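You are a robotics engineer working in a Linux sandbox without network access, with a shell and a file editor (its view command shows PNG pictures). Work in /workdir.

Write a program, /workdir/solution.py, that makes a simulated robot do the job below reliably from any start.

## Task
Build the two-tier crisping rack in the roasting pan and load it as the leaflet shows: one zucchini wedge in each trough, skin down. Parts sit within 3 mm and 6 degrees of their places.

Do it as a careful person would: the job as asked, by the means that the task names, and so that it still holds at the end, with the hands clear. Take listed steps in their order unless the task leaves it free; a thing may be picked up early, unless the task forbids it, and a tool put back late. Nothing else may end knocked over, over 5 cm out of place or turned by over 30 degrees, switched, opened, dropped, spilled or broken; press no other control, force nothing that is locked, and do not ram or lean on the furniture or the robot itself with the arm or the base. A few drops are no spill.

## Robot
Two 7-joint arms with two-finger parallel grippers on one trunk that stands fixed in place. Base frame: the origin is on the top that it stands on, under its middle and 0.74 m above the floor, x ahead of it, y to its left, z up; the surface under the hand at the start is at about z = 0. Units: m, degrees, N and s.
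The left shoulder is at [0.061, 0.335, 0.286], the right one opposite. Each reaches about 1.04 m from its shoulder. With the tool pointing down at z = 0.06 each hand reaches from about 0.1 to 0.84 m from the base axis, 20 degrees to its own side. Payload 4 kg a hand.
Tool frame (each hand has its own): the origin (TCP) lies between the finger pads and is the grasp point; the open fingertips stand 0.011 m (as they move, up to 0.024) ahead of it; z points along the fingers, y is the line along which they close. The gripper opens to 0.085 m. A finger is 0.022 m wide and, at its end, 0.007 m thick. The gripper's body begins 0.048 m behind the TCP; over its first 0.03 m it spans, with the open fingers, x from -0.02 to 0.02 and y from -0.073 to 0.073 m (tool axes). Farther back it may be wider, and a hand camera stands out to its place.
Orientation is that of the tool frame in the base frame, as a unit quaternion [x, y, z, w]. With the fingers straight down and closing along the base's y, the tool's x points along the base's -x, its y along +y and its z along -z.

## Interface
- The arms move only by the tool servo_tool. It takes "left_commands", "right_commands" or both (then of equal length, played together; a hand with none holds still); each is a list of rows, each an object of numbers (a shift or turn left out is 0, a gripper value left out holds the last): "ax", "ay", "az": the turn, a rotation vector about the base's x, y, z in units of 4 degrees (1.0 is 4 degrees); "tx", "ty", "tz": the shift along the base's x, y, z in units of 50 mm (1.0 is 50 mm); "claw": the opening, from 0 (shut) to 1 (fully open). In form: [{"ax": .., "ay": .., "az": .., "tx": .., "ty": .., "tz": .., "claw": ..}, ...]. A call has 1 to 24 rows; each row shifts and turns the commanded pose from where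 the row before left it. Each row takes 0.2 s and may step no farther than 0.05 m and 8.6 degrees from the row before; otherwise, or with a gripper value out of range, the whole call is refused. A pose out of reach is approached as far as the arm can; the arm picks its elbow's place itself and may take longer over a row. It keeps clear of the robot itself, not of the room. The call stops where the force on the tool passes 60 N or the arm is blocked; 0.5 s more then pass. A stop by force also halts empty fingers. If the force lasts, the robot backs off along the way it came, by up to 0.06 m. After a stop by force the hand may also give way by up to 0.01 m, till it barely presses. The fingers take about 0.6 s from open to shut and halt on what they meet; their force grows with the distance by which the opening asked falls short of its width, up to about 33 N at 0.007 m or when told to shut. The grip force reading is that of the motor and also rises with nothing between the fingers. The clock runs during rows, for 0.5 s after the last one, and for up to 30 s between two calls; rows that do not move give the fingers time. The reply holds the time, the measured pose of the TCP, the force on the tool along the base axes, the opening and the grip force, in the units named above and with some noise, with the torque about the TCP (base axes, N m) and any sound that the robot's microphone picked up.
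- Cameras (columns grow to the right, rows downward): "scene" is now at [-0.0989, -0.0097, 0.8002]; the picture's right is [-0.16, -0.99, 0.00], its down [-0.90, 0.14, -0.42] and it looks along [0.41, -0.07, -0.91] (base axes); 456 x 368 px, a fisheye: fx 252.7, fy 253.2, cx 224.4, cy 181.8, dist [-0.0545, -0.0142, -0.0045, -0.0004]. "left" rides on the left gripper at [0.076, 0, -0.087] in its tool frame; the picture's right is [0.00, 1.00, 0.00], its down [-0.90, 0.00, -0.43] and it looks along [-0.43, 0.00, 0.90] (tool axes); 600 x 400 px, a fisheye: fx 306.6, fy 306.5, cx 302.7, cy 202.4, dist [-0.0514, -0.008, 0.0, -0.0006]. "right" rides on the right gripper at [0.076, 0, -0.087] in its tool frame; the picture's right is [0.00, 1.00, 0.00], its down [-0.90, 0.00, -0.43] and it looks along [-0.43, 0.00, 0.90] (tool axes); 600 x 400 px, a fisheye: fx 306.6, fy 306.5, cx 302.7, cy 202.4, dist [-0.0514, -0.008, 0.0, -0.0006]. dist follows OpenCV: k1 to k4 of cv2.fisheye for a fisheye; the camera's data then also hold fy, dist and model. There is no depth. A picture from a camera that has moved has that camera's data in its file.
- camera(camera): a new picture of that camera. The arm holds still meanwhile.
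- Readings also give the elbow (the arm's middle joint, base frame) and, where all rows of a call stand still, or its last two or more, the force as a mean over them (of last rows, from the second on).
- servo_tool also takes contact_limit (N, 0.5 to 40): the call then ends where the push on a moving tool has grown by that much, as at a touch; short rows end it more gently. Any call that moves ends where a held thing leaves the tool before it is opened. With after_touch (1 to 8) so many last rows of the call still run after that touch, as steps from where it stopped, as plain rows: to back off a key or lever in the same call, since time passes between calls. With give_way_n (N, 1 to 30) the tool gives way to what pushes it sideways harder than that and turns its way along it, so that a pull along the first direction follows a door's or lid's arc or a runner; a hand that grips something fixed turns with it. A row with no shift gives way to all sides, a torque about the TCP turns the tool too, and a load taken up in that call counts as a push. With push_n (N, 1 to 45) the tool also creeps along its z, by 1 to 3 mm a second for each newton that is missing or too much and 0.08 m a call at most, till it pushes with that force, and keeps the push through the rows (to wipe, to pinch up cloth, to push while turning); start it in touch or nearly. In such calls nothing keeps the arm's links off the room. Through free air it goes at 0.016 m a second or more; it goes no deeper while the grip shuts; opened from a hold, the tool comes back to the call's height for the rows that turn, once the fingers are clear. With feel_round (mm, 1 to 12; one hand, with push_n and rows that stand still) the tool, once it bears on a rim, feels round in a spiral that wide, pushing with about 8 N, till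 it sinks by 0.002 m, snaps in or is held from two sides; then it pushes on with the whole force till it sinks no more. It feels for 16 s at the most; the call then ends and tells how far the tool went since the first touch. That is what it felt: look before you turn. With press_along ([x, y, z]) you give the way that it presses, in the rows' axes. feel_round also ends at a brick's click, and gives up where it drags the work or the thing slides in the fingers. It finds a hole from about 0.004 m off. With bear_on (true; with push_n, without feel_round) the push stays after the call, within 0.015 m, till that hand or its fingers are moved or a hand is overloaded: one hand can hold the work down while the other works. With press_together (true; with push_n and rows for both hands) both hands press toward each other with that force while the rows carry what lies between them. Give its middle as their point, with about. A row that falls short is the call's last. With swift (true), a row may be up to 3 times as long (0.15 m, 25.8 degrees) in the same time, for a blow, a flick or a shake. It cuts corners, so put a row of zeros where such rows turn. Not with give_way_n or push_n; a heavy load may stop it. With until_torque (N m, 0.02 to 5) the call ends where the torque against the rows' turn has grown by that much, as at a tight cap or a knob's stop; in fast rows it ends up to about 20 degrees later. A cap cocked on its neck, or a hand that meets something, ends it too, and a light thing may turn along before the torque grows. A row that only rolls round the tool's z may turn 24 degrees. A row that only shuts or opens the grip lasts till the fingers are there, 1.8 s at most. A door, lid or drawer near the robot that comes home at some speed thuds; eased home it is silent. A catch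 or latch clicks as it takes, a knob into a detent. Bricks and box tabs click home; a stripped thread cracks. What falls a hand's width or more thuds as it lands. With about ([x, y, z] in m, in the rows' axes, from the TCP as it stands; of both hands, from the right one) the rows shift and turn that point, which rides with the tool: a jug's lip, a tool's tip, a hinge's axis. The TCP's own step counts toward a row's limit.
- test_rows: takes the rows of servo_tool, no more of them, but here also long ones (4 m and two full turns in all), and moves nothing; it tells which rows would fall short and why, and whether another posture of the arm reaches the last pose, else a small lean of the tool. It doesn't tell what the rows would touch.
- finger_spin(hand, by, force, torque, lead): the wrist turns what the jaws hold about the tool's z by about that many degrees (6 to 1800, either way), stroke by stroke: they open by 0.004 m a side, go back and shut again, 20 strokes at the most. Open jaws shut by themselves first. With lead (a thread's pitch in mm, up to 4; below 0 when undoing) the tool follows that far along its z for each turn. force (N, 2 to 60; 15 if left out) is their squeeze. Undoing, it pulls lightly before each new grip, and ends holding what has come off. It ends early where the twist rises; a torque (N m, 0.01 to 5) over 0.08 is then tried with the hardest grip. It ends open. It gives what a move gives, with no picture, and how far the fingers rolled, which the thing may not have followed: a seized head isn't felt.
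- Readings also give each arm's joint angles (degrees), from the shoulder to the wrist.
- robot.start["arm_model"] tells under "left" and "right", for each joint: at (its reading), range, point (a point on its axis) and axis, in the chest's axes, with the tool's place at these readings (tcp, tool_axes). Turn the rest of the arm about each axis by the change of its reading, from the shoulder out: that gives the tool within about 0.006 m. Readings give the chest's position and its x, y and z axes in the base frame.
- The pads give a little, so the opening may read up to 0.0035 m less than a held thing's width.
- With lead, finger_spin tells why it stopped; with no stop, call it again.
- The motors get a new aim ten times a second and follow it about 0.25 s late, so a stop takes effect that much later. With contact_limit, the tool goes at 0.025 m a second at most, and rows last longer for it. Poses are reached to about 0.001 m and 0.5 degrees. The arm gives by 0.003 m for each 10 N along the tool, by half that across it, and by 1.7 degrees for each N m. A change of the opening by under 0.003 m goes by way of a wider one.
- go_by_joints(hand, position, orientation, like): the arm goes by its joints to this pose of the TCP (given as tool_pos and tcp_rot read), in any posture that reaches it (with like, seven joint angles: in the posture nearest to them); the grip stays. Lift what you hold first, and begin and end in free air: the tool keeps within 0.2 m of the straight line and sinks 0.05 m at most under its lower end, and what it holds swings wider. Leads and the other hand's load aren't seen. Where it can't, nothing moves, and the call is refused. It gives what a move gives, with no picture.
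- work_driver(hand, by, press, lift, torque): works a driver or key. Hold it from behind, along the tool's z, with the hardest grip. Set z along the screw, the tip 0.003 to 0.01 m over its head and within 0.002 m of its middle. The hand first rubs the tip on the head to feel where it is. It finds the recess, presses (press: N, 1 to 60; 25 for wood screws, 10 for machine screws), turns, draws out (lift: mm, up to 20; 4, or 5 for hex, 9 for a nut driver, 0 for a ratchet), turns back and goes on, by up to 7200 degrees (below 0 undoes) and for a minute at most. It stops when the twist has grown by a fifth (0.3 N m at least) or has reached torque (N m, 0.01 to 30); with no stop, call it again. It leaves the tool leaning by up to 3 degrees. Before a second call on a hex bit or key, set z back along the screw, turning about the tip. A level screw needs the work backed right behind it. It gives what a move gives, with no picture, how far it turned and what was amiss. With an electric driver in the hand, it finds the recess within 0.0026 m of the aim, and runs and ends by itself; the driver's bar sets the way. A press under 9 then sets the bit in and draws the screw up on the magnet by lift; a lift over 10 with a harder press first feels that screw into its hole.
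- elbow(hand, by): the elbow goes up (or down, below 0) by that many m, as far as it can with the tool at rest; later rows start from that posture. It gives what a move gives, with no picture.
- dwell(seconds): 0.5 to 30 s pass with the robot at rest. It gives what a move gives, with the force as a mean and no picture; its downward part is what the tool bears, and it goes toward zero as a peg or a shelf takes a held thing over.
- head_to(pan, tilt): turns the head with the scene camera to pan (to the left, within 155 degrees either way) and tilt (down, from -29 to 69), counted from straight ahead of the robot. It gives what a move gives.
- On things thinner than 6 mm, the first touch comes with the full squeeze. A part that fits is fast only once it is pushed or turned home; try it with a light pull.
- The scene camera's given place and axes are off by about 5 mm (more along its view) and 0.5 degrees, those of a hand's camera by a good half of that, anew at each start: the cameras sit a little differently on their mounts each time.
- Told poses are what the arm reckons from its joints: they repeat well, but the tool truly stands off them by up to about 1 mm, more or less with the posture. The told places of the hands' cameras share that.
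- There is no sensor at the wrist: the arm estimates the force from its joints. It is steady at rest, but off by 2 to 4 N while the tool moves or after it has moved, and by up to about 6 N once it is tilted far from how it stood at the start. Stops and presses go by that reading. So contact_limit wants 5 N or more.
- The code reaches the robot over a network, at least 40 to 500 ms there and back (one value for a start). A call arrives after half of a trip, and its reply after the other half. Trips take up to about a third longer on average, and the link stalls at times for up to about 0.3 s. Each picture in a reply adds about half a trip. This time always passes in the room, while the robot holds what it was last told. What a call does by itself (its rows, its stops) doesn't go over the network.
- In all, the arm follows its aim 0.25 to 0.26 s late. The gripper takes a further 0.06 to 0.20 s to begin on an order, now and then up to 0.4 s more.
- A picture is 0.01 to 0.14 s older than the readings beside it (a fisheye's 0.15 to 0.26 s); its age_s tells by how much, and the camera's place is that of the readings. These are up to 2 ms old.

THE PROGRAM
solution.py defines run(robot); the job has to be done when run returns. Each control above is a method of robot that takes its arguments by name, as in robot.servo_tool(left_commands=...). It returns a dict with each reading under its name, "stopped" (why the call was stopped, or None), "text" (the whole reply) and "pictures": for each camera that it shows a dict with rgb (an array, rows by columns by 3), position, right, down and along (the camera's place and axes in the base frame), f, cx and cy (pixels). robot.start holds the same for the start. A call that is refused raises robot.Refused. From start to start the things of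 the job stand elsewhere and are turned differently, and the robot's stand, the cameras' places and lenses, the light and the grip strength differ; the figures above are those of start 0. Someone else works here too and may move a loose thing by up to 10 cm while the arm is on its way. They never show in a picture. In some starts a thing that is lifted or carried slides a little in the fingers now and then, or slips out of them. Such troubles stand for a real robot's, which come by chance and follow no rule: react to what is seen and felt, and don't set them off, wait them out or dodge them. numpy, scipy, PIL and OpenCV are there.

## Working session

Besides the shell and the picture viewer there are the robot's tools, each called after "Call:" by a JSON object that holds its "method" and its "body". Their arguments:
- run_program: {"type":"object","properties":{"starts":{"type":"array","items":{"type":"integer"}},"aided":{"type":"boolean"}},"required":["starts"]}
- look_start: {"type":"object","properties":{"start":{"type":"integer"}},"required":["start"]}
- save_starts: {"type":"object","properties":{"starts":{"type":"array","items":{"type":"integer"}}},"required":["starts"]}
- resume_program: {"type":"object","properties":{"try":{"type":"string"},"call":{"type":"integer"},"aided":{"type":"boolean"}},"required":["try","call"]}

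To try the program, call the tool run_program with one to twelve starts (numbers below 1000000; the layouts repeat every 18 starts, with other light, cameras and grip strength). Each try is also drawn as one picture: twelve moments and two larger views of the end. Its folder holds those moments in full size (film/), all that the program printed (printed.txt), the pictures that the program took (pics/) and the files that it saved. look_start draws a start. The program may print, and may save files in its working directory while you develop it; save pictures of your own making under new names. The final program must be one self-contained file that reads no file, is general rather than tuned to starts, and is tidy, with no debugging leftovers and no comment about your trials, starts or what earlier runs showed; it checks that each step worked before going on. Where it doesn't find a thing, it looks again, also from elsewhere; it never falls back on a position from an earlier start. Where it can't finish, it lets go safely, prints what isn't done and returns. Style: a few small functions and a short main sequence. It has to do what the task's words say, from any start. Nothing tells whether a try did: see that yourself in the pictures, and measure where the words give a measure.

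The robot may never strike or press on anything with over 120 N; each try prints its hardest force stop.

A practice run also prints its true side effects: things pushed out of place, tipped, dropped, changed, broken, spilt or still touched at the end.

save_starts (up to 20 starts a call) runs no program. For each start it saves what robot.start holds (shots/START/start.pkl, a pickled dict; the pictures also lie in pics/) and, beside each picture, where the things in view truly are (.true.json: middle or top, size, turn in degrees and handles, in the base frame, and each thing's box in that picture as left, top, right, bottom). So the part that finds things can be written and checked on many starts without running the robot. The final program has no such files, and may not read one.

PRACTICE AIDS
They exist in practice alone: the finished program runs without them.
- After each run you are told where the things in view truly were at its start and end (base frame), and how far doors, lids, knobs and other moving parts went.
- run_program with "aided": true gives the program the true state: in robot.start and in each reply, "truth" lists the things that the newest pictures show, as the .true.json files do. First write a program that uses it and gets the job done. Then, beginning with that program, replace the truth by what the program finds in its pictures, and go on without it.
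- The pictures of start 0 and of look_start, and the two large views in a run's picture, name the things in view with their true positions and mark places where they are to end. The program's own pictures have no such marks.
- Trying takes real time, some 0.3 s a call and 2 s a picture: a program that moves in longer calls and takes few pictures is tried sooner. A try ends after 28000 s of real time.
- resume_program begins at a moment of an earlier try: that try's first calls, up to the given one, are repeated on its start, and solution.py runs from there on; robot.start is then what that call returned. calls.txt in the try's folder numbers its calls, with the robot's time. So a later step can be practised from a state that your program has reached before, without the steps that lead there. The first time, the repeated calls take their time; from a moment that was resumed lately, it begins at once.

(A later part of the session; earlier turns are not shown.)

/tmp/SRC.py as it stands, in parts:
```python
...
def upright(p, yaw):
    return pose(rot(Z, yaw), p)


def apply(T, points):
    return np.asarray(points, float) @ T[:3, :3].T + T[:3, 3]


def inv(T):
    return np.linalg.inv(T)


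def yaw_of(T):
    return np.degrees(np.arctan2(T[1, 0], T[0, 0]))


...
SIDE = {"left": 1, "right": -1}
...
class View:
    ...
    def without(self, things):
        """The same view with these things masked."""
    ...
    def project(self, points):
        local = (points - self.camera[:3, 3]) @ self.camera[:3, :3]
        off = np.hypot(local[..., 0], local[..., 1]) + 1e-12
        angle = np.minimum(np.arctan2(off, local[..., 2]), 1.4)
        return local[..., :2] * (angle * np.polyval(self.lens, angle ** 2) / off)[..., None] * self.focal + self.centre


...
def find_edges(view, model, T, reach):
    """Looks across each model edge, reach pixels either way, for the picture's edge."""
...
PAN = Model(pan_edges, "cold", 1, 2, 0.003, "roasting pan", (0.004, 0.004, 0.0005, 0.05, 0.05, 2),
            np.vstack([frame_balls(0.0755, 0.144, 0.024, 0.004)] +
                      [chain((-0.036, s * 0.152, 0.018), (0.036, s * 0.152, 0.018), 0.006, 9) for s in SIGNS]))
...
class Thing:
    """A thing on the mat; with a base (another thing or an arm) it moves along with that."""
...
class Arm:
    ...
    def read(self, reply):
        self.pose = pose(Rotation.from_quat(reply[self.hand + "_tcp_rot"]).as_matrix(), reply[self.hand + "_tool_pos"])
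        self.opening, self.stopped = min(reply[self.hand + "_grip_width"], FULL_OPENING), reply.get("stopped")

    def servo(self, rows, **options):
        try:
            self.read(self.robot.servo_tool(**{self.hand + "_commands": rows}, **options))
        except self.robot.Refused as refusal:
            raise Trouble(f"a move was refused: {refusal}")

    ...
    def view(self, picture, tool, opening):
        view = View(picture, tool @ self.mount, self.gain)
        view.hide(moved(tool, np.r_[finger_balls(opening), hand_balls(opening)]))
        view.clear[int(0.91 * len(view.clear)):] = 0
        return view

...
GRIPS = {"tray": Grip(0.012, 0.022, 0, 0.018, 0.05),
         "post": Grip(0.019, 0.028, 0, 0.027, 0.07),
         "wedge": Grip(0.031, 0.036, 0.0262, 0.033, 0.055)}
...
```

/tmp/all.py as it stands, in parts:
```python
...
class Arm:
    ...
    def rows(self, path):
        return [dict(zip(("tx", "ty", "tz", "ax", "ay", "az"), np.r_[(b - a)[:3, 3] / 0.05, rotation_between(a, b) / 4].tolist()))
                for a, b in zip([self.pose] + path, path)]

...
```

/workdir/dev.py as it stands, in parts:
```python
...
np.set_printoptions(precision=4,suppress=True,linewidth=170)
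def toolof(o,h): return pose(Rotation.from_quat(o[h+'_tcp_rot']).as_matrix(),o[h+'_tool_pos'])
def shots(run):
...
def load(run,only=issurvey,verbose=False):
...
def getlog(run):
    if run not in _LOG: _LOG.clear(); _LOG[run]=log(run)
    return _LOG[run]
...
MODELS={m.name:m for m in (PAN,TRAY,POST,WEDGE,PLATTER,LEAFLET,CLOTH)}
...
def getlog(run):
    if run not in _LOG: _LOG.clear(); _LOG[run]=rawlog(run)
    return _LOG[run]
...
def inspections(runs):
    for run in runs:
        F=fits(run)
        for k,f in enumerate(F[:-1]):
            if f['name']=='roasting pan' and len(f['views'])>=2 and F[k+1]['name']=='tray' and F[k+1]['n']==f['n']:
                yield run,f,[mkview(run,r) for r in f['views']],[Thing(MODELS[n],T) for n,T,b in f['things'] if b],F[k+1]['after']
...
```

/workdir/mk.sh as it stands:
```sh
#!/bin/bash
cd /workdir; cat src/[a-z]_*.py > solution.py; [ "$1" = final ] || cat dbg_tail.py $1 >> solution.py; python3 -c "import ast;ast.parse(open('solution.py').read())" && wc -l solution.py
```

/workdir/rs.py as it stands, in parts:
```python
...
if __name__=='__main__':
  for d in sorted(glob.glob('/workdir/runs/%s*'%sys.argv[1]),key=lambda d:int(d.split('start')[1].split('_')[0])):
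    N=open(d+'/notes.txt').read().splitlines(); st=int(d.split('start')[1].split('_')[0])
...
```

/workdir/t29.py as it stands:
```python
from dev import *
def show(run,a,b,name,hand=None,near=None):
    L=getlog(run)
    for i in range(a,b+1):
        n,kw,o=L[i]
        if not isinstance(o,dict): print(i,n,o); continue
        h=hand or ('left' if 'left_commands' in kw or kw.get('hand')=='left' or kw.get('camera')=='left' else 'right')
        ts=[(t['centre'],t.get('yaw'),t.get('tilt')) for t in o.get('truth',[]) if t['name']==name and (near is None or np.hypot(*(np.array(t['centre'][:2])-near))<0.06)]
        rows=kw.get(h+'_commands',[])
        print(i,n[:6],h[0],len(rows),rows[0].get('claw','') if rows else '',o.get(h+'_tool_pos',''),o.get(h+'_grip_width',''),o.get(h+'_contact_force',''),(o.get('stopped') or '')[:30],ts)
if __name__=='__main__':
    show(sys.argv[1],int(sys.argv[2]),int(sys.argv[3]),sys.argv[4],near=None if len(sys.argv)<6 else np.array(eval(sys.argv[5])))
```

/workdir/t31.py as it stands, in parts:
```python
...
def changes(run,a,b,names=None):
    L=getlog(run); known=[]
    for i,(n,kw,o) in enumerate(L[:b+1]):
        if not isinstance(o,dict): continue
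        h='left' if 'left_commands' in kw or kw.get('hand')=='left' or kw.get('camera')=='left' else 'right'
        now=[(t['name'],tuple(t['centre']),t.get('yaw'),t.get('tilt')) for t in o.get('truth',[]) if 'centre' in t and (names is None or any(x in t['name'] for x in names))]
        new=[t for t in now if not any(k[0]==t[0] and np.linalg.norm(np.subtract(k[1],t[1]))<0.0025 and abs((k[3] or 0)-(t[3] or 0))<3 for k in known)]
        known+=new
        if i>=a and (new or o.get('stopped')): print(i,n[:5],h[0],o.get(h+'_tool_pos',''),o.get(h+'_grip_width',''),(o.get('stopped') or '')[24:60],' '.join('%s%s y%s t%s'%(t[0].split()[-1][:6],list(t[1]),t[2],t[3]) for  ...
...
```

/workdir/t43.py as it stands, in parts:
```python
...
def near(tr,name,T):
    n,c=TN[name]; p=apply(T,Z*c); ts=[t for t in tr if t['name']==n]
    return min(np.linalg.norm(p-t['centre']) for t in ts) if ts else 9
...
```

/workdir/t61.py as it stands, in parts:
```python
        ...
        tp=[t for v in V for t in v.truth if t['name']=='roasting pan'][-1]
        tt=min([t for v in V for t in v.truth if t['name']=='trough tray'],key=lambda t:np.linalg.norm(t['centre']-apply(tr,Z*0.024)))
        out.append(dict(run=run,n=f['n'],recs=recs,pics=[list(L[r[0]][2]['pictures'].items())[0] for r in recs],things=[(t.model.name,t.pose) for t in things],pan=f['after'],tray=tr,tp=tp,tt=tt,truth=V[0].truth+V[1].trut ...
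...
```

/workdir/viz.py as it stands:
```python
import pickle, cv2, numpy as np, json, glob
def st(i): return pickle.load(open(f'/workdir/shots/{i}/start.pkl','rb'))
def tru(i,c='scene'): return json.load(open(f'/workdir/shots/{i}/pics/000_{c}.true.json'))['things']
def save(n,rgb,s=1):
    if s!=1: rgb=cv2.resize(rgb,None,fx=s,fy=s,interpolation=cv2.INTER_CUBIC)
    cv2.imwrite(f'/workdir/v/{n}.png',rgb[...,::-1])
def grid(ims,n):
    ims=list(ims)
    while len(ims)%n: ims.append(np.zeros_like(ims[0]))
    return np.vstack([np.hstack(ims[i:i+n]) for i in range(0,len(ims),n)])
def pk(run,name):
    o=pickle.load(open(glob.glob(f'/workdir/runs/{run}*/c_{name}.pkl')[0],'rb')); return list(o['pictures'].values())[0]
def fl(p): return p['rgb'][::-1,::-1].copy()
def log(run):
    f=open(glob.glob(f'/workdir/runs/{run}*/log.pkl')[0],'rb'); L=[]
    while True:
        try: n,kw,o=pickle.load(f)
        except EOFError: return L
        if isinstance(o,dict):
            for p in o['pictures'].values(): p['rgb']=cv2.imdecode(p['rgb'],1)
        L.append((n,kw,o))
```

```bash
cd /workdir && cat >> dev.py <<'E'
def insp():
    for d in pickle.load(open('/workdir/insp.pkl','rb')):
        V=[]
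        for (n,cam,gain,tool,w),(hand,p) in zip(d['recs'],d['pics']):
            a=Arm.__new__(Arm); a.mount,a.gain=inv(tool)@cam,gain; v=a.view({**p,'rgb':cv2.imdecode(p['rgb'],1)},tool,w); v.hand=hand; v.tool=tool; V.append(v)
        d['V']=V; d['T']=[Thing(MODELS[n],T) for n,T in d['things']]; yield d
E
cat > t62.py <<'E'
from dev import *
def offs(v,m,T,reach=5):
    pts,nor,off,w=find_edges(v,m,T,reach)
    e=m.edges(apply(inv(T),v.camera[:3,3])); out=np.array([e[np.argmin(np.linalg.norm(e[:,:3]-p,axis=1)),6:] for p in pts])
    gain=((v.project(apply(T,pts+1e-4*out))-v.project(apply(T,pts)))*nor).sum(1)/1e-4
    return pts,out,off/gain*1000,w
res={}
for d in insp():
    T=upright(np.r_[d['tp']['centre'][:2],0],yaw_of(d['pan'])); te=apply(d['tray'],Z*0.024)-d['tt']['centre']
    for ch,c in (('cold',2),('grey',3)):
        m=PAN._replace(channel=ch,contrast=c)
        for v in d['V']:
            eye=apply(inv(T),v.camera[:3,3]); pts,out,off,w=offs(v.without(d['T']),m,T)
            for nm,sel in (('side near',out[:,0]*eye[0]>0.01),('side far',out[:,0]*eye[0]<-0.01),('handle near',(out[:,1]*eye[1]>0.01)&(abs(pts[:,1])>0.15)),('handle far',(out[:,1]*eye[1]<-0.01)&(abs(pts[:,1])>0.15)),('end near',(out[:,1]*eye[1]>0.01)&(abs(pts[:,1])<0.15)),('end far',(out[:,1]*eye[1]<-0.01)&(abs(pts[:,1])<0.15))):
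                s=sel&(w>0.5)
                if s.sum()>=3: res.setdefault((ch,nm),{}).setdefault(d['run'][9:],[]).append(np.median(off[s])-(out[s][0]@T[:3,:3].T@te)*1000)
for k,r in res.items():
    print('%-22s'%' '.join(k),' '.join('%4.1f'%np.median(x) for x in r.values()),'| mean %.2f sd %.2f'%(np.mean(sum(r.values(),[])),np.std(sum(r.values(),[]))))
E
time python3 t62.py
```

```text
cold side near          0.2  0.6  0.6  0.7  0.4  0.5  0.5  1.0 -0.1  0.7  0.7  0.4  0.7 -0.5 | mean 0.51 sd 0.59
cold side far           1.0 -0.1  1.0  0.5  0.8  1.2  1.1  0.8  1.1  0.6  0.6  1.0  1.3  0.9 | mean 0.85 sd 0.49
cold handle near       -0.5 -0.7 -0.2 -0.4 -0.7 -0.2 -0.5 -0.3 -0.6 -0.2 -0.5 -0.3 -0.3 -0.7 | mean -0.45 sd 0.63
cold handle far        -1.5 -1.3  1.2 -1.0 -0.3 -0.2 -1.4 -0.6 -0.7 -0.7 -0.8 -0.5 -0.1 -0.9 | mean -0.44 sd 1.29
cold end near          -0.7 -1.1 -0.7 -1.0 -1.1 -0.5 -0.7 -0.7 -0.9 -0.7 -0.9 -0.8 -0.6 -1.0 | mean -0.78 sd 0.83
cold end far           -0.8 -0.8 -0.7 -0.5 -0.5 -0.2 -0.9 -0.5 -0.9 -0.9 -0.8 -0.4  0.1 -0.7 | mean -0.61 sd 0.72
grey side near          0.4  0.8  0.5  1.1  3.3  0.9  0.3  1.1  0.1  0.7  1.0  0.5  3.5 -0.5 | mean 1.05 sd 1.26
grey side far           1.2  0.0  1.1  0.7  0.9  1.2  1.3  1.0  1.3  0.6  0.8  1.1  1.3  1.0 | mean 0.97 sd 0.49
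grey handle near       -0.7 -0.7 -0.1 -0.3 -0.6 -0.2 -0.4 -0.3 -0.5 -0.1 -0.4 -0.2 -0.3 -0.5 | mean -0.36 sd 0.58
grey handle far        -1.4 -0.1  1.7 -0.8 -0.7 -0.2 -1.2 -0.3  0.4 -0.6 -0.4 -0.7  0.0  4.9 | mean 0.18 sd 2.08
grey end near          -0.6 -1.0 -0.7 -0.8 -1.0 -0.5 -0.7 -0.6 -0.9 -0.8 -0.8 -0.7 -0.7 -0.9 | mean -0.73 sd 0.76
grey end far           -0.7 -0.6 -0.7 -0.4 -0.4 -0.3 -0.6 -0.4 -0.7 -0.9 -0.7 -0.4  0.1 -0.7 | mean -0.51 sd 0.70
real	0m4.512s
user	0m3.232s
sys	0m1.472s
```

```bash
cd /workdir && cat > t63.py <<'E'
from dev import *
# when do seated trays move?
for run in sys.argv[1:]:
    L=getlog(run); N=open(glob.glob(f'runs/{run}/notes.txt')[0]).read().splitlines()
    ev=[(int(l.split()[0]),l[10:]) for l in N if 'PICK' in l or 'SHOVE' in l or 'DRAW' in l]
    last={}; print('==',run)
    for i,(n,kw,o) in enumerate(L):
        if not isinstance(o,dict): continue
        h='left' if 'left_commands' in kw or kw.get('hand')=='left' or kw.get('camera')=='left' else 'right'
        pan=[t for t in o.get('truth',[]) if t['name']=='roasting pan']
        if not pan: continue
        for t in o['truth']:
            if t['name']=='trough tray' and np.hypot(*np.subtract(t['centre'],pan[0]['centre'])[:2])<0.008 and t['centre'][2] in (0.028,0.09,0.089,0.091):
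                k=t['centre'][2]>0.05; c=np.round(np.subtract(t['centre'],pan[0]['centre'])[:2]*1000).astype(int).tolist()
                if last.get(k)!=c:
                    e=[x for x in ev if x[0]<i][-1][1]; rows=kw.get(h+'_commands',[])
                    if 'SHOVE tray' not in e: print(i,'UL'[not k],last.get(k),'->',c,n[:5],len(rows),rows[0].get('claw','') if rows else '',o.get(h+'_tool_pos',[0,0,0])[2],'|',re.sub(r'cost.*?\]','',e)[:90]) if k in last else 0
                    last[k]=c
E
sed -i '1a import re' t63.py; python3 t63.py 030_start12 030_start13 030_start14 030_start8 | cut -c1-170
```

```text
== 030_start12
181 L [0, 2] -> [0, 3] servo 2 0.38823529411764707 0.0419 | PICK wedge left  yaw 1 lean 0 off 0 -> wedge on the lower tray [0.0, -0.036]
401 U [0, 2] -> [1, 1] servo 2 0.2117647058823529 0.1124 | PICK tray left  yaw -0 lean 0 off 0 -> upper tray [0.0, 0.0]
465 U [1, 1] -> [1, 0] servo 2 0.38823529411764707 0.1042 | PICK wedge left  yaw 68 lean 14 off 1 -> wedge on the upper tray [0.0, 0.087]
605 U [1, 1] -> [1, 0] servo 6  0.1123 | PICK wedge left  yaw 18 lean 7 off 20 -> wedge on the upper tray [0.0, 0.036]
606 U [1, 0] -> [1, -3] servo 5  0.1062 | PICK wedge left  yaw 18 lean 7 off 20 -> wedge on the upper tray [0.0, 0.036]
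607 U [1, -3] -> [1, -5] servo 2 0.38823529411764707 0.1064 | PICK wedge left  yaw 18 lean 7 off 20 -> wedge on the upper tray [0.0, 0.036]
608 U [1, -5] -> [1, -1] servo 6  0.1758 | PICK wedge left  yaw 18 lean 7 off 20 -> wedge on the upper tray [0.0, 0.036]
656 U [1, -1] -> [1, 1] servo 2 0.38823529411764707 0.1065 | PICK wedge left  yaw 14 lean 14 off 21 -> wedge on the upper tray [0.0, -0.036]
== 030_start13
297 L [1, 0] -> [1, 4] servo 2 0.38823529411764707 0.0439 | PICK wedge right  yaw 34 lean 7 off 10 -> wedge on the lower tray [0.0, -0.036]
801 U [1, -1] -> [1, -2] servo 2 0.38823529411764707 0.1043 | PICK wedge left  yaw -81 lean 0 off 0 -> wedge on the upper tray [0.0, 0.036]
1048 U [2, -1] -> [1, -1] servo 2 0.38823529411764707 0.1063 |  PICK wedge left  yaw 121 lean 14 off 21 -> wedge on the upper tray [0.0, -0.036]
== 030_start14
152 L [1, 0] -> [2, 1] servo 2 0.2117647058823529 0.0556 | PICK tray right  yaw -0 lean 0 off 0 -> lower tray [0.0, 0.0]
246 L [0, 0] -> [0, -2] servo 2 0.38823529411764707 0.0414 | PICK wedge left  yaw 78 lean 7 off 0 -> wedge on the lower tray [0.0, 0.087]
585 L [0, 0] -> [0, 1] servo 6  0.0606 | PICK post right  yaw 41 lean 58 off 1 -> post [0.048, 0.12]
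653 U [2, 1] -> [1, 0] servo 2 0.2117647058823529 0.1122 | PICK tray left  yaw -0 lean 0 off 0 -> upper tray [0.0, 0.0]
689 U [1, 0] -> [0, -1] servo 2 0.38823529411764707 0.1032 | PICK wedge left  yaw 2 lean 7 off 0 -> wedge on the upper tray [0.0, -0.087]
689 L [0, 0] -> [0, -1] servo 2 0.38823529411764707 0.1032 | PICK wedge left  yaw 2 lean 7 off 0 -> wedge on the upper tray [0.0, -0.087]
717 U [0, -1] -> [-1, -1] servo 2 0.38823529411764707 0.1035 | PICK wedge left  yaw -4 lean 14 off 21 -> wedge on the upper tray [0.0, 0.087]
764 U [-1, -1] -> [0, -3] servo 5  0.1041 | PICK wedge left  yaw 16 lean 7 off -10 -> wedge on the upper tray [0.0, 0.036]
765 U [0, -3] -> [0, -5] servo 2 0.38823529411764707 0.1043 | PICK wedge left  yaw 16 lean 7 off -10 -> wedge on the upper tray [0.0, 0.036]
766 U [0, -5] -> [0, -3] servo 6  0.1742 | PICK wedge left  yaw 16 lean 7 off -10 -> wedge on the upper tray [0.0, 0.036]
== 030_start8
115 L [0, 1] -> [0, -1] servo 2 0.38823529411764707 0.0417 | PICK wedge left  yaw -4 lean 7 off 0 -> wedge on the lower tray [0.0, -0.087]
143 L [0, -1] -> [0, -2] servo 2 0.38823529411764707 0.0451 | PICK wedge left  yaw 61 lean 7 off 10 -> wedge on the lower tray [0.0, 0.087]
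172 L [0, -2] -> [1, 2] servo 2 0.38823529411764707 0.0436 | PICK wedge left  yaw -42 lean 7 off 0 -> wedge on the lower tray [0.0, -0.036]
498 L [1, 1] -> [1, -1] servo 2 0.38823529411764707 0.0432 | PICK wedge left  yaw 11 lean 7 off 10 -> wedge on the lower tray [0.0, 0.036]
681 L [0, 2] -> [0, 1] servo 16  0.0532 | PICK post right  yaw 90 lean 0 off 0 -> post [0.048, -0.12]
935 U [2, 1] -> [2, 2] servo 2 0.38823529411764707 0.1023 | PICK wedge left  yaw 101 lean 0 off 0 -> wedge on the upper tray [0.0, -0.087]
1020 U [2, 2] -> [2, 1] servo 2 0.38823529411764707 0.1054 | PICK wedge left  yaw -3 lean 21 off 32 -> wedge on the upper tray [0.0, -0.036]
```

```bash
cd /workdir && cat xrel.py | head -60; cat > t64.py <<'E'
from dev import *
for run in sys.argv[1:]:
    L=getlog(run); prev=None; rows_=[]
    for i,(n,kw,o) in enumerate(L):
        if not isinstance(o,dict) or 't' not in o: continue
        for h in SIDE:
            rows=kw.get(h+'_commands',[])
            if rows and 'claw' in rows[0] and prev and h+'_grip_width' in prev:
                rows_.append((round(rows[0]['claw']*0.085,4),prev[h+'_grip_width'],o[h+'_grip_width'],round(o['t']-prev['t'],2),i))
        prev=o
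    for c in sorted({r[0] for r in rows_}):
        R=[r for r in rows_ if r[0]==c]
        print(c,' '.join('%.1f>%.1f:%.1fs'%(r[1]*1000,r[2]*1000,r[3]) for r in R[:12]))
E
python3 t64.py 030_start13; python3 - <<'E'
import sys; sys.path.insert(0,'/workdir')
from dev import *
L=getlog('030_start13'); print(L[297][2]['text'][:1200])
E
```

```text
def run(robot):
    tr=lambda o:[(t['centre'],t['tilt']) for t in o.get('truth',[]) if t['name'] in('trough tray','zucchini wedge') and abs(t['centre'][0]-0.308)<0.01 and abs(t['centre'][1]+0.11)<0.03]
    print(tr(robot.start), robot.start['t'])
    for w in WS:
        o=robot.servo_tool(right_commands=w)
        print(o['t'],o['right_tool_pos'],o['right_grip_width'],o['right_grasp_force'],o['right_contact_force'],tr(o))
C=lambda w,**k:dict(claw=w/0.085,**k)
0.0 22.3>12.1:1.5s 22.3>12.1:1.5s 22.3>12.1:1.5s 22.3>12.1:1.3s 27.9>18.9:1.5s 27.6>18.9:1.5s 27.9>18.9:1.3s 27.6>18.9:1.5s 22.3>12.1:1.3s 22.0>12.1:1.5s 22.0>12.1:1.6s 22.3>12.1:1.3s
0.016 85.3>16.1:2.2s 16.4>16.7:1.2s 16.4>16.4:1.2s
0.018 12.1>18.3:1.3s 12.1>18.3:1.5s 12.1>18.3:1.3s 12.1>18.3:1.7s 12.1>18.3:1.5s 12.1>18.3:1.4s 12.1>18.3:1.3s 12.1>18.3:1.2s 12.1>18.3:1.2s 12.1>18.3:1.3s
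0.022 85.3>22.3:2.0s 85.3>22.3:1.8s 85.3>22.3:2.0s 85.3>22.3:2.0s 84.9>22.3:2.1s 85.3>22.0:2.2s 85.3>22.0:1.9s 85.3>22.3:2.2s 85.3>22.3:1.8s 85.3>22.3:1.9s
0.023 85.3>22.9:1.8s 23.2>23.2:1.1s 23.6>23.6:1.1s 85.3>23.6:2.0s 23.9>23.9:1.1s 23.9>23.9:1.1s
0.0262 36.9>30.4:1.5s 36.3>30.4:1.3s 36.3>30.4:1.5s 35.7>30.4:1.3s 36.0>30.4:1.3s 35.7>30.4:1.3s 36.9>30.4:1.3s 36.9>30.4:1.2s 36.0>30.1:1.3s 36.3>30.4:1.3s
0.027 18.9>27.3:1.3s 18.9>27.6:1.2s 18.9>27.3:1.5s 18.9>27.6:1.3s
0.028 85.3>27.9:2.3s 85.3>27.6:2.0s 85.3>27.9:2.3s 85.3>27.6:2.0s
0.0317 25.7>31.6:1.2s
0.033 30.4>33.2:1.1s 30.4>33.2:1.1s 30.4>33.2:1.1s 30.4>33.2:1.1s 30.4>33.2:1.1s 30.4>33.2:1.1s 30.1>32.9:1.5s 30.4>33.2:1.6s
0.0355 29.5>35.7:1.3s
0.036 85.3>36.9:1.9s 85.3>36.3:2.0s 85.3>36.3:2.1s 85.3>35.7:1.8s 85.3>36.0:2.0s 84.9>35.7:2.0s 85.3>36.3:1.9s 85.3>36.3:2.0s 84.9>36.0:2.0s 85.3>36.3:1.8s
0.042 85.3>41.8:1.5s
0.0478 41.8>48.0:1.3s
0.085 85.3>85.3:1.1s 85.3>85.3:1.1s 85.3>85.3:1.1s 18.3>85.3:1.7s 85.3>85.3:1.2s 85.3>85.3:1.1s 33.2>85.3:1.7s 85.3>85.3:1.1s 33.2>85.3:1.5s 85.3>85.3:1.0s 33.2>85.3:1.7s 85.3>85.3:1.1s
t: 494.5
left_tool_pos: [0.27, 0.6001, 0.3301]
left_tcp_rot: [1.0, 0.001, -0.002, 0.001]
left_contact_force: [-2.3, -0.1, -1.4]
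left_mean force: [-2.19, -0.07, -1.24]
left_ft_torque: [0.17, -0.27, -0.07]
left_grip_width: 0.0853
left_grasp_force: 0.1
left_joint angles: [-45.5, 4.7, 7.4, 97.3, -0.5, 78.2, 52.9]
left_elbow: [0.0811, 0.3589, 0.705]
right_tool_pos: [0.3196, -0.0672, 0.0439]
right_tcp_rot: [0.997, 0.029, -0.054, -0.048]
right_contact_force: [1.0, 0.2, 0.3]
right_mean force: [1.16, -0.43, 0.7]
right_ft_torque: [0.04, 0.05, 0.13]
right_grip_width: 0.0332
right_grasp_force: 0.0
right_joint angles: [39.9, 34.4, 2.1, 119.7, -19.5, 29.1, -17.4]
right_elbow: [0.2459, -0.182, 0.6331]
right joints allow a turn about the tool's z of: [200.0, -280.0]
chest position: [-0.0001, 0.0, 0.2857]
chest axes: [[1.0, 0.0, 0.0], [0.0, 1.0, 0.0], [0.0, 0.0, 1.0]]
head pan, tilt: [-0.1, 67.9]
```

```bash
cd /workdir && python3 t29.py 030_start13 288 299 "trough tray" "(0.305,-0.03)" | cut -c1-200; cat > x12.py <<'E'
def run(robot):
    tr=lambda o:[(t['centre'],t['yaw'],t['tilt']) for t in o.get('truth',[]) if t['name'] in('trough tray','zucchini wedge') and abs(t['centre'][0]-0.305)<0.01 and abs(t['centre'][1]+0.05)<0.03]
    print(tr(robot.start), robot.start['t'])
    for w in WS:
        o=robot.servo_tool(right_commands=w)
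        print(o['t'],o['right_tool_pos'],o['right_grip_width'],o['right_grasp_force'],o['right_contact_force'],tr(o))
C=lambda w,**k:dict(claw=w/0.085,**k)
WS=[[C(0.0338),{}],[{},{}],[dict(tz=0.1)]*4,[dict(tz=0.2)]*5]
E
./mk.sh x12.py; cat runs/030_start13/calls.txt | sed -n 294,299p | cut -c1-200
```

```text
288 servo_ r 11  [0.2798, -0.0689, 0.159] 0.0304 [-1.2, -0.3, 0.1]  [([0.305, -0.03, 0.028], -87.0, 0)]
289 dwell r 0  [0.2796, -0.0686, 0.1591] 0.0304 [-0.8, -0.3, -0.5]  [([0.305, -0.03, 0.028], -87.0, 0)]
290 camera r 0      [([0.305, -0.03, 0.028], -87.0, 0)]
291 servo_ r 3  [0.3205, -0.0707, 0.0829] 0.0304 [1.5, -0.6, -0.4]  [([0.305, -0.03, 0.028], -87.0, 0)]
292 dwell r 0  [0.3205, -0.0706, 0.0829] 0.0304 [0.3, 0.0, 0.0]  [([0.305, -0.03, 0.028], -87.0, 0)]
293 camera r 0      [([0.305, -0.03, 0.028], -87.0, 0)]
294 servo_ r 1  [0.32, -0.0705, 0.0787] 0.0304 [0.0, -0.6, 0.0]  [([0.305, -0.03, 0.028], -87.0, 0)]
295 servo_ r 6  [0.3203, -0.0681, 0.05] 0.0304 [0.8, 0.0, 0.5]  [([0.305, -0.03, 0.028], -87.0, 0)]
296 servo_ r 5  [0.3196, -0.0673, 0.0439] 0.0304 [1.6, -0.9, 1.3]  [([0.305, -0.03, 0.028], -87.0, 0)]
297 servo_ r 2 0.38823529411764707 [0.3196, -0.0672, 0.0439] 0.0332 [1.0, 0.2, 0.3]  [([0.305, -0.026, 0.028], -87.0, 0)]
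298 servo_ r 6  [0.3202, -0.0729, 0.114] 0.0332 [1.1, 1.6, 0.5]  [([0.305, -0.026, 0.028], -87.0, 0)]
299 servo_ r 2 1.0 [0.3201, -0.0729, 0.1137] 0.0853 [0.8, 1.3, 0.3]  [([0.305, -0.026, 0.028], -87.0, 0)]
1568 solution.py
294 489.6 s servo_tool
295 491.7 s servo_tool
296 493.4 s servo_tool
297 494.5 s servo_tool
298 496.4 s servo_tool
299 498.1 s servo_tool
```

Call:
{"method": "resume_program", "body": {"try": "030_start13", "call": 296, "aided": true}}

```text
start 13: the program ran to its end; ended at 499 s after 4 calls; force stops 0; side effects: none; picture: runs/032_start13/film.png
truly, at the start (base frame, m): roasting pan middle [0.304, -0.03, 0.012], turned -88.0 degrees; trough tray middle [0.28, -0.35, 0.036], turned -90.0 degrees; zucchini wedge middle [0.139, 0.067, 0.015], turned -1.0 degrees; zucchini wedge middle [0.331, 0.452, 0.027], turned 175.0 degrees; zucchini wedge middle [0.473, 0.253, 0.015], turned 7.0 degrees; zucchini wedge middle [0.434, 0.109, 0.022], turned 170.0 degrees; trough tray middle [0.418, -0.35, 0.036], turned -90.0 degrees; zucchini wedge middle [0.246, 0.339, 0.025], turned -173.0 degrees; zucchini wedge middle [0.407, 0.43, 0.023], turned -152.0 degrees; zucchini wedge middle [0.14, 0.228, 0.015], turned 56.0 degrees; zucchini wedge middle [0.27, 0.216, 0.028], turned -120.0 degrees; rack post middle [0.127, -0.046, 0.037], turned -148.0 degrees; rack post middle [0.101, -0.146, 0.037], turned 125.0 degrees; rack post middle [0.121, -0.441, 0.037], turned 123.0 degrees; rack post middle [0.11, -0.223, 0.037], turned 12.0 degrees; leaflet middle [0.61, -0.025, 0.133], turned -90.0 degrees
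truly, at the end (base frame, m): roasting pan middle [0.304, -0.03, 0.012], turned -88.0 degrees; trough tray middle [0.28, -0.35, 0.036], turned -90.0 degrees; zucchini wedge middle [0.306, -0.066, 0.026], turned -87.0 degrees; zucchini wedge middle [0.331, 0.452, 0.027], turned 175.0 degrees; zucchini wedge middle [0.473, 0.253, 0.015], turned 7.0 degrees; zucchini wedge middle [0.301, 0.06, 0.025], turned 93.0 degrees; trough tray middle [0.305, -0.027, 0.028], turned -87.0 degrees; zucchini wedge middle [0.246, 0.339, 0.025], turned -173.0 degrees; zucchini wedge middle [0.309, -0.114, 0.025], turned 93.0 degrees; zucchini wedge middle [0.14, 0.228, 0.015], turned 56.0 degrees; zucchini wedge middle [0.303, 0.009, 0.025], turned 93.0 degrees; rack post middle [0.127, -0.046, 0.037], turned -148.0 degrees; rack post middle [0.101, -0.146, 0.037], turned 125.0 degrees; rack post middle [0.121, -0.441, 0.037], turned 123.0 degrees; rack post middle [0.11, -0.223, 0.037], turned 12.0 degrees; leaflet middle [0.61, -0.025, 0.133], turned -90.0 degrees
[([0.306, -0.068, 0.034], -87.0, 6), ([0.305, -0.03, 0.028], -87.0, 0)] 493.4
494.5 [0.3195, -0.0674, 0.0439] 0.0344 0.0 [1.1, 0.1, 0.4] [([0.306, -0.066, 0.026], -87.0, 7), ([0.305, -0.027, 0.028], -87.0, 0)]
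495.6 [0.3195, -0.0675, 0.0439] 0.0344 0.0 [1.1, -0.2, 0.2] [([0.306, -0.066, 0.026], -87.0, 7), ([0.305, -0.027, 0.028], -87.0, 0)]
497.1 [0.3198, -0.0668, 0.0643] 0.0344 0.0 [-0.2, 0.8, -0.3] [([0.306, -0.066, 0.026], -87.0, 7), ([0.305, -0.027, 0.028], -87.0, 0)]
498.8 [0.3191, -0.0675, 0.1138] 0.0344 0.1 [0.0, -1.4, 1.6] [([0.306, -0.066, 0.026], -87.0, 7), ([0.305, -0.027, 0.028], -87.0, 0)]
```

```bash
cd /workdir && cat >> x12.py <<'E'
WS=[[C(0.0296),{}],[C(0.0296),{}],[C(0.0304),{}],[dict(tz=0.1)]*4]
E
./mk.sh x12.py
```

```text
1569 solution.py
```

Call:
{"method": "resume_program", "body": {"try": "030_start13", "call": 296, "aided": true}}

```text
start 13: the program ran to its end; ended at 499 s after 4 calls; force stops 0; side effects: none; picture: runs/033_start13/film.png
truly, at the start (base frame, m): roasting pan middle [0.304, -0.03, 0.012], turned -88.0 degrees; trough tray middle [0.28, -0.35, 0.036], turned -90.0 degrees; zucchini wedge middle [0.139, 0.067, 0.015], turned -1.0 degrees; zucchini wedge middle [0.331, 0.452, 0.027], turned 175.0 degrees; zucchini wedge middle [0.473, 0.253, 0.015], turned 7.0 degrees; zucchini wedge middle [0.434, 0.109, 0.022], turned 170.0 degrees; trough tray middle [0.418, -0.35, 0.036], turned -90.0 degrees; zucchini wedge middle [0.246, 0.339, 0.025], turned -173.0 degrees; zucchini wedge middle [0.407, 0.43, 0.023], turned -152.0 degrees; zucchini wedge middle [0.14, 0.228, 0.015], turned 56.0 degrees; zucchini wedge middle [0.27, 0.216, 0.028], turned -120.0 degrees; rack post middle [0.127, -0.046, 0.037], turned -148.0 degrees; rack post middle [0.101, -0.146, 0.037], turned 125.0 degrees; rack post middle [0.121, -0.441, 0.037], turned 123.0 degrees; rack post middle [0.11, -0.223, 0.037], turned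 12.0 degrees; leaflet middle [0.61, -0.025, 0.133], turned -90.0 degrees
truly, at the end (base frame, m): roasting pan middle [0.304, -0.03, 0.012], turned -88.0 degrees; trough tray middle [0.28, -0.35, 0.036], turned -90.0 degrees; zucchini wedge middle [0.306, -0.065, 0.026], turned -87.0 degrees; zucchini wedge middle [0.331, 0.452, 0.027], turned 175.0 degrees; zucchini wedge middle [0.473, 0.253, 0.015], turned 7.0 degrees; zucchini wedge middle [0.301, 0.061, 0.026], turned 93.0 degrees; trough tray middle [0.305, -0.026, 0.028], turned -87.0 degrees; zucchini wedge middle [0.246, 0.339, 0.025], turned -173.0 degrees; zucchini wedge middle [0.309, -0.113, 0.026], turned 93.0 degrees; zucchini wedge middle [0.14, 0.228, 0.015], turned 56.0 degrees; zucchini wedge middle [0.303, 0.009, 0.026], turned 93.0 degrees; rack post middle [0.127, -0.046, 0.037], turned -148.0 degrees; rack post middle [0.101, -0.146, 0.037], turned 125.0 degrees; rack post middle [0.121, -0.441, 0.037], turned 123.0 degrees; rack post middle [0.11, -0.223, 0.037], turned 12.0 degrees; leaflet middle [0.61, -0.025, 0.133], turned -90.0 degrees
[([0.306, -0.068, 0.034], -87.0, 6), ([0.305, -0.03, 0.028], -87.0, 0)] 493.4
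495.0 [0.3194, -0.0668, 0.0439] 0.0291 0.1 [1.0, 0.2, 0.7] [([0.306, -0.065, 0.026], -87.0, 6), ([0.305, -0.026, 0.028], -87.0, 0)]
496.1 [0.3194, -0.0668, 0.0439] 0.0291 0.1 [1.0, 0.4, 0.8] [([0.306, -0.065, 0.026], -87.0, 6), ([0.305, -0.026, 0.028], -87.0, 0)]
497.7 [0.3193, -0.067, 0.044] 0.0301 0.4 [0.4, 0.8, 1.0] [([0.306, -0.065, 0.026], -87.0, 6), ([0.305, -0.026, 0.028], -87.0, 0)]
499.2 [0.3196, -0.067, 0.0636] 0.0301 0.1 [0.5, 0.7, 0.2] [([0.306, -0.065, 0.026], -87.0, 6), ([0.305, -0.026, 0.028], -87.0, 0)]
```

```bash
cd /workdir && cat >> x12.py <<'E'
WS=[[dict(ty=0.02)]]*5+[[dict(ty=-0.1)]]+[[C(0.035),{}],[C(0.039),{}],[dict(tz=0.1)]*4]
E
./mk.sh x12.py
```

```text
1570 solution.py
```

Call:
{"method": "resume_program", "body": {"try": "030_start13", "call": 296, "aided": true}}

```text
start 13: the program ran to its end; ended at 503 s after 9 calls; force stops 0; side effects: none; picture: runs/034_start13/film.png
truly, at the start (base frame, m): roasting pan middle [0.304, -0.03, 0.012], turned -88.0 degrees; trough tray middle [0.28, -0.35, 0.036], turned -90.0 degrees; zucchini wedge middle [0.139, 0.067, 0.015], turned -1.0 degrees; zucchini wedge middle [0.331, 0.452, 0.027], turned 175.0 degrees; zucchini wedge middle [0.473, 0.253, 0.015], turned 7.0 degrees; zucchini wedge middle [0.434, 0.109, 0.022], turned 170.0 degrees; trough tray middle [0.418, -0.35, 0.036], turned -90.0 degrees; zucchini wedge middle [0.246, 0.339, 0.025], turned -173.0 degrees; zucchini wedge middle [0.407, 0.43, 0.023], turned -152.0 degrees; zucchini wedge middle [0.14, 0.228, 0.015], turned 56.0 degrees; zucchini wedge middle [0.27, 0.216, 0.028], turned -120.0 degrees; rack post middle [0.127, -0.046, 0.037], turned -148.0 degrees; rack post middle [0.101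, -0.146, 0.037], turned 125.0 degrees; rack post middle [0.121, -0.441, 0.037], turned 123.0 degrees; rack post middle [0.11, -0.223, 0.037], turned 12.0 degrees; leaflet middle [0.61, -0.025, 0.133], turned -90.0 degrees
truly, at the end (base frame, m): roasting pan middle [0.304, -0.03, 0.012], turned -88.0 degrees; trough tray middle [0.28, -0.35, 0.036], turned -90.0 degrees; zucchini wedge middle [0.305, -0.066, 0.026], turned -87.0 degrees; zucchini wedge middle [0.331, 0.452, 0.027], turned 175.0 degrees; zucchini wedge middle [0.473, 0.253, 0.015], turned 7.0 degrees; zucchini wedge middle [0.301, 0.061, 0.026], turned 92.0 degrees; trough tray middle [0.305, -0.027, 0.028], turned -87.0 degrees; zucchini wedge middle [0.246, 0.339, 0.025], turned -173.0 degrees; zucchini wedge middle [0.309, -0.114, 0.026], turned 93.0 degrees; zucchini wedge middle [0.14, 0.228, 0.015], turned 56.0 degrees; zucchini wedge middle [0.303, 0.009, 0.026], turned 93.0 degrees; rack post middle [0.127, -0.046, 0.037], turned -148.0 degrees; rack post middle [0.101, -0.146, 0.037], turned 125.0 degrees; rack post middle [0.121, -0.441, 0.037], turned 123.0 degrees; rack post middle [0.11, -0.223, 0.037], turned 12.0 degrees; leaflet middle [0.61, -0.025, 0.133], turned -90.0 degrees
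[([0.306, -0.068, 0.034], -87.0, 6), ([0.305, -0.03, 0.028], -87.0, 0)] 493.4
494.3 [0.3197, -0.0658, 0.044] 0.0304 11.2 [1.1, 0.2, 0.1] [([0.306, -0.066, 0.034], -87.0, 6), ([0.305, -0.03, 0.028], -87.0, 0)]
495.2 [0.3195, -0.0648, 0.0437] 0.0304 11.2 [0.7, -0.5, -0.7] [([0.306, -0.065, 0.033], -87.0, 6), ([0.305, -0.03, 0.028], -87.0, 0)]
496.1 [0.3197, -0.0642, 0.0436] 0.0304 11.6 [0.5, -0.8, 0.2] [([0.306, -0.065, 0.033], -87.0, 6), ([0.305, -0.03, 0.028], -87.0, 0)]
497.0 [0.3193, -0.0636, 0.0441] 0.0304 12.1 [-0.6, -0.3, -0.1] [([0.306, -0.064, 0.034], -87.0, 6), ([0.305, -0.03, 0.028], -87.0, 0)]
497.9 [0.3196, -0.0622, 0.0444] 0.0304 11.6 [-0.3, -0.1, 1.1] [([0.306, -0.063, 0.034], -87.0, 6), ([0.305, -0.028, 0.028], -87.0, 0)]
498.8 [0.319, -0.0673, 0.0436] 0.0304 12.1 [0.1, -0.7, 1.3] [([0.306, -0.068, 0.033], -87.0, 6), ([0.305, -0.028, 0.028], -87.0, 0)]
500.3 [0.3191, -0.067, 0.0437] 0.0353 0.0 [1.0, -0.5, 1.3] [([0.305, -0.066, 0.026], -87.0, 9), ([0.305, -0.027, 0.028], -87.0, 0)]
501.4 [0.3191, -0.067, 0.0437] 0.0391 0.0 [0.6, -0.7, 0.4] [([0.305, -0.066, 0.026], -87.0, 9), ([0.305, -0.027, 0.028], -87.0, 0)]
502.9 [0.3194, -0.0672, 0.064] 0.0391 0.1 [0.3, 0.0, 1.3] [([0.305, -0.066, 0.026], -87.0, 9), ([0.305, -0.027, 0.028], -87.0, 0)]
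```

```bash
cd /workdir && cat >> x12.py <<'E'
WS=[[C(0.0375),{}],[dict(tz=0.1)]*4]
E
./mk.sh x12.py
```

```text
1571 solution.py
```

Call:
{"method": "resume_program", "body": {"try": "030_start13", "call": 296, "aided": true}}

```text
start 13: the program ran to its end; ended at 496 s after 2 calls; force stops 0; side effects: none; picture: runs/035_start13/film.png
truly, at the start (base frame, m): roasting pan middle [0.304, -0.03, 0.012], turned -88.0 degrees; trough tray middle [0.28, -0.35, 0.036], turned -90.0 degrees; zucchini wedge middle [0.139, 0.067, 0.015], turned -1.0 degrees; zucchini wedge middle [0.331, 0.452, 0.027], turned 175.0 degrees; zucchini wedge middle [0.473, 0.253, 0.015], turned 7.0 degrees; zucchini wedge middle [0.434, 0.109, 0.022], turned 170.0 degrees; trough tray middle [0.418, -0.35, 0.036], turned -90.0 degrees; zucchini wedge middle [0.246, 0.339, 0.025], turned -173.0 degrees; zucchini wedge middle [0.407, 0.43, 0.023], turned -152.0 degrees; zucchini wedge middle [0.14, 0.228, 0.015], turned 56.0 degrees; zucchini wedge middle [0.27, 0.216, 0.028], turned -120.0 degrees; rack post middle [0.127, -0.046, 0.037], turned -148.0 degrees; rack post middle [0.101, -0.146, 0.037], turned 125.0 degrees; rack post middle [0.121, -0.441, 0.037], turned 123.0 degrees; rack post middle [0.11, -0.223, 0.037], turned 12.0 degrees; leaflet middle [0.61, -0.025, 0.133], turned -90.0 degrees
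truly, at the end (base frame, m): roasting pan middle [0.304, -0.03, 0.012], turned -88.0 degrees; trough tray middle [0.28, -0.35, 0.036], turned -90.0 degrees; zucchini wedge middle [0.306, -0.066, 0.026], turned -87.0 degrees; zucchini wedge middle [0.331, 0.452, 0.027], turned 175.0 degrees; zucchini wedge middle [0.473, 0.253, 0.015], turned 7.0 degrees; zucchini wedge middle [0.301, 0.06, 0.026], turned 93.0 degrees; trough tray middle [0.305, -0.027, 0.028], turned -87.0 degrees; zucchini wedge middle [0.246, 0.339, 0.025], turned -173.0 degrees; zucchini wedge middle [0.309, -0.114, 0.026], turned 93.0 degrees; zucchini wedge middle [0.14, 0.228, 0.015], turned 56.0 degrees; zucchini wedge middle [0.303, 0.009, 0.026], turned 93.0 degrees; rack post middle [0.127, -0.046, 0.037], turned -148.0 degrees; rack post middle [0.101, -0.146, 0.037], turned 125.0 degrees; rack post middle [0.121, -0.441, 0.037], turned 123.0 degrees; rack post middle [0.11, -0.223, 0.037], turned 12.0 degrees; leaflet middle [0.61, -0.025, 0.133], turned -90.0 degrees
[([0.306, -0.068, 0.034], -87.0, 6), ([0.305, -0.03, 0.028], -87.0, 0)] 493.4
494.7 [0.3195, -0.0675, 0.0439] 0.0372 0.0 [1.2, 0.1, 0.4] [([0.306, -0.066, 0.026], -87.0, 7), ([0.305, -0.027, 0.028], -87.0, 0)]
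496.2 [0.3197, -0.0669, 0.0646] 0.0375 0.1 [-0.2, 0.5, -0.7] [([0.306, -0.066, 0.026], -87.0, 7), ([0.305, -0.027, 0.028], -87.0, 0)]
```

```bash
cd /workdir && cat > t65.py <<'E'
from dev import *
import re
# each wedge release: true wedge pose in the tray before and after, tray shift
for run in [os.path.basename(p) for a in sys.argv[1:] for p in sorted(glob.glob('runs/%s*'%a))]:
    L=getlog(run); print('==',run)
    for i,(n,kw,o) in enumerate(L):
        if not isinstance(o,dict): continue
        for h in SIDE:
            rows=kw.get(h+'_commands',[])
            if rows and abs(rows[0].get('claw',0)*0.085-GRIPS['wedge'].release)<1e-4:
                T=toolof(o,h); s=''
                for k in (i-1,i,i+1):
                    tr=L[k][2]['truth']; near=lambda nm:min([t for t in tr if t['name']==nm],key=lambda t:np.linalg.norm(T[:3,3]-t['centre']))
                    t,w=near('trough tray'),near('zucchini wedge'); F=upright(t['centre'],(t['yaw']+180)%180-90)
                    if k==i-1: F0=F; tool=inv(F)@T; s+='tool y %5.1f z %4.1f roll %4.1f lean %3.0f |'%(tool[1,3]*1000,tool[2,3]*1000,np.degrees(np.arcsin(tool[1,2])),np.degrees(np.arcsin(tool[0,2])))
                    s+=' w %s t%d'%((apply(inv(F),w['centre'])*1000+(0,0,2)).round().astype(int).tolist(),w['tilt'])+(' tray %+d |'%round(apply(inv(F0),t['centre'])[1]*1000) if k>=i else ' |')
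                print('%4d'%i,h[0],s.replace(', ',','))
E
python3 t65.py 030
```

```text
== 030_start11
 122 l tool y -87.0 z 13.9 roll  0.1 lean   0 | w [0,-87,7] t2 | w [0,-87,0] t1 tray +0 | w [0,-87,0] t1 tray +0 |
 150 l tool y  87.5 z 13.7 roll  0.5 lean  -5 | w [1,88,7] t2 | w [1,89,0] t0 tray +0 | w [1,89,0] t0 tray +0 |
 354 l tool y -37.8 z 15.3 roll  4.1 lean  -9 | w [2,-34,13] t14 | w [0,-37,-1] t0 tray +2 | w [0,-37,0] t0 tray +2 |
 383 l tool y  36.9 z 15.0 roll -5.0 lean  -6 | w [-1,36,7] t6 | w [0,36,-1] t0 tray -2 | w [0,36,0] t0 tray -2 |
 696 l tool y -88.0 z 13.1 roll -0.4 lean  -0 | w [1,-87,5] t2 | w [2,-86,0] t4 tray +0 | w [2,-86,0] t4 tray +0 |
 724 l tool y  86.6 z 13.5 roll  0.4 lean  -6 | w [0,87,7] t1 | w [-1,88,-1] t0 tray +0 | w [-1,88,0] t0 tray +0 |
 753 l tool y -37.6 z 15.3 roll  4.7 lean -20 | w [1,-36,6] t4 | w [0,-35,-1] t0 tray -1 | w [0,-35,0] t0 tray -1 |
== 030_start12
 122 l tool y -87.2 z 12.1 roll  0.6 lean   1 | w [-2,-86,7] t0 | w [-1,-88,0] t0 tray +0 | w [-1,-88,0] t0 tray +0 |
 151 r tool y  87.6 z 13.1 roll  0.5 lean   1 | w [1,88,7] t1 | w [1,88,0] t0 tray +0 | w [1,88,0] t0 tray +0 |
 181 l tool y -37.6 z 13.9 roll  4.1 lean   1 | w [-1,-37,10] t9 | w [0,-35,0] t0 tray +1 | w [0,-35,0] t0 tray +1 |
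 211 r tool y  38.5 z 13.8 roll -4.3 lean  -1 | w [0,37,7] t2 | w [-1,36,-1] t0 tray +0 | w [-1,36,0] t0 tray +0 |
 437 l tool y -86.6 z 13.2 roll  0.2 lean  -6 | w [-2,-86,7] t2 | w [-1,-88,-1] t0 tray +0 | w [-1,-88,0] t0 tray +0 |
 465 l tool y  86.1 z 14.2 roll  0.9 lean -14 | w [1,87,7] t1 | w [1,88,0] t0 tray -1 | w [1,88,0] t0 tray -1 |
 607 l tool y  36.7 z 15.4 roll  8.0 lean  -5 | w [-1,41,6] t11 | w [-1,41,3] t10 tray -2 | w [1,37,0] t0 tray +2 |
 656 l tool y -39.1 z 16.5 roll  5.5 lean -14 | w [-2,-37,7] t4 | w [-2,-37,-1] t0 tray +2 | w [-2,-37,0] t0 tray +2 |
== 030_start13
 115 r tool y  87.5 z 13.9 roll -0.5 lean   0 | w [2,87,8] t2 | w [2,86,0] t1 tray +0 | w [2,86,0] t1 tray +0 |
 145 l tool y -87.0 z 12.9 roll -1.1 lean  -1 | w [-2,-88,9] t0 | w [-1,-87,0] t0 tray +0 | w [-1,-87,0] t0 tray +0 |
 175 r tool y  38.6 z 14.8 roll -4.9 lean   1 | w [0,37,9] t6 | w [0,36,0] t0 tray +0 | w [0,36,0] t0 tray +0 |
 297 r tool y -37.9 z 15.9 roll  5.6 lean  -6 | w [-1,-38,8] t6 | w [-1,-40,0] t7 tray +4 | w [-1,-40,0] t7 tray +4 |
 723 r tool y  88.0 z 13.4 roll -0.7 lean  -1 | w [0,88,6] t3 | w [0,88,0] t0 tray +0 | w [0,88,0] t0 tray +0 |
 752 r tool y -90.0 z 16.5 roll 11.4 lean  -2 | w [-3,-89,10] t11 | w [-3,-87,0] t0 tray +0 | w [-3,-87,0] t0 tray +0 |
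 801 l tool y  38.4 z 14.3 roll -7.1 lean   0 | w [-1,38,8] t15 | w [-1,37,-1] t0 tray -1 | w [-1,37,0] t0 tray -1 |
1048 l tool y -38.2 z 16.3 roll  5.6 lean -17 | w [-1,-37,7] t4 | w [-1,-35,-1] t0 tray +0 | w [-1,-35,0] t0 tray +0 |
== 030_start14
 217 r tool y -87.4 z 13.7 roll -0.5 lean  -1 | w [-1,-87,6] t2 | w [-1,-87,0] t0 tray +0 | w [-1,-87,0] t0 tray +0 |
 246 l tool y  86.1 z 13.4 roll  0.6 lean  -6 | w [1,85,7] t4 | w [0,87,0] t0 tray -2 | w [0,87,0] t0 tray -2 |
 274 l tool y -36.4 z 14.0 roll  5.2 lean   1 | w [0,-37,9] t5 | w [-1,-36,0] t0 tray +0 | w [-1,-36,0] t0 tray +0 |
 303 l tool y  37.7 z 14.9 roll -4.8 lean  -6 | w [0,39,2] t21 | w [-1,35,0] t1 tray +0 | w [-1,35,0] t1 tray +0 |
 689 l tool y -85.9 z 13.2 roll  0.2 lean  -6 | w [-1,-86,7] t5 | w [0,-88,-1] t0 tray -1 | w [0,-88,0] t0 tray -1 |
 717 l tool y  87.4 z 13.5 roll  0.1 lean -16 | w [-1,87,5] t2 | w [0,89,-1] t0 tray +0 | w [0,89,0] t0 tray +0 |
 765 l tool y  36.2 z 14.3 roll  5.4 lean  -5 | w [-1,39,3] t8 | w [-1,40,2] t9 tray -2 | w [-1,38,0] t0 tray +0 |
== 030_start8
 115 l tool y -87.5 z 13.7 roll  0.6 lean  -6 | w [0,-88,5] t2 | w [0,-88,-1] t0 tray -2 | w [0,-88,0] t0 tray -2 |
 143 l tool y  81.8 z 17.1 roll 11.3 lean  -5 | w [0,87,5] t3 | w [1,87,-1] t1 tray -1 | w [1,87,0] t1 tray -1 |
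 172 l tool y -37.7 z 15.6 roll  4.6 lean  -6 | w [-1,-36,7] t3 | w [-1,-37,-1] t0 tray +4 | w [-1,-37,0] t0 tray +4 |
 498 l tool y  38.3 z 15.2 roll -3.9 lean  -6 | w [0,38,8] t6 | w [0,35,-1] t0 tray -2 | w [0,35,0] t0 tray -2 |
 935 l tool y -86.4 z 12.3 roll  0.8 lean  -1 | w [0,-87,4] t3 | w [-1,-89,-1] t1 tray +1 | w [-1,-89,0] t1 tray +1 |
 963 l tool y  86.9 z 14.6 roll  1.1 lean  -5 | w [0,87,6] t1 | w [1,87,0] t0 tray +0 | w [1,87,0] t0 tray +0 |
 992 l tool y  37.9 z 14.5 roll -4.3 lean  -6 | w [0,36,7] t1 | w [0,36,-1] t0 tray +0 | w [0,36,0] t0 tray +0 |
1020 l tool y -37.5 z 15.4 roll  3.7 lean -21 | w [-2,-37,7] t4 | w [-1,-35,-1] t0 tray -1 | w [-1,-35,0] t0 tray -1 |
== 030_start9
 115 l tool y -87.0 z 13.7 roll  0.1 lean  -0 | w [-1,-87,9] t2 | w [-1,-86,0] t1 tray +0 | w [-1,-86,0] t1 tray +0 |
 145 r tool y  87.8 z 13.3 roll -0.1 lean  -1 | w [0,87,9] t0 | w [0,87,0] t0 tray +0 | w [0,87,0] t0 tray +0 |
 173 r tool y  38.7 z 13.4 roll -4.8 lean  -0 | w [-1,37,7] t3 | w [-1,35,0] t0 tray +0 | w [-1,35,0] t0 tray +0 |
 202 r tool y -37.9 z 13.4 roll  5.6 lean   1 | w [-1,-38,8] t12 | w [-1,-34,-1] t1 tray +0 | w [-1,-34,0] t1 tray +0 |
 461 l tool y  82.7 z 17.5 roll 14.7 lean  -0 | w [-2,85,10] t16 | w [-3,89,0] t0 tray +0 | w [-3,89,0] t0 tray +0 |
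 490 r tool y -87.8 z 12.9 roll  1.1 lean   7 | w [1,-84,2] t13 | w [2,-88,-1] t0 tray +0 | w [2,-88,0] t0 tray +0 |
 519 r tool y  38.2 z 14.1 roll -6.3 lean  11 | w [1,37,5] t5 | w [1,33,1] t7 tray +0 | w [1,34,0] t3 tray +0 |
 567 r tool y -37.0 z 13.4 roll  4.1 lean  -1 | w [0,-37,5] t9 | w [0,-35,0] t0 tray +0 | w [0,-35,0] t0 tray +0 |
```

```bash
cd /workdir && cat >> x12.py <<'E'
WS=[[dict(tz=0.08)],[C(0.0338),{}],[dict(tz=0.1)]*4]
E
./mk.sh x12.py
```

```text
1572 solution.py
```

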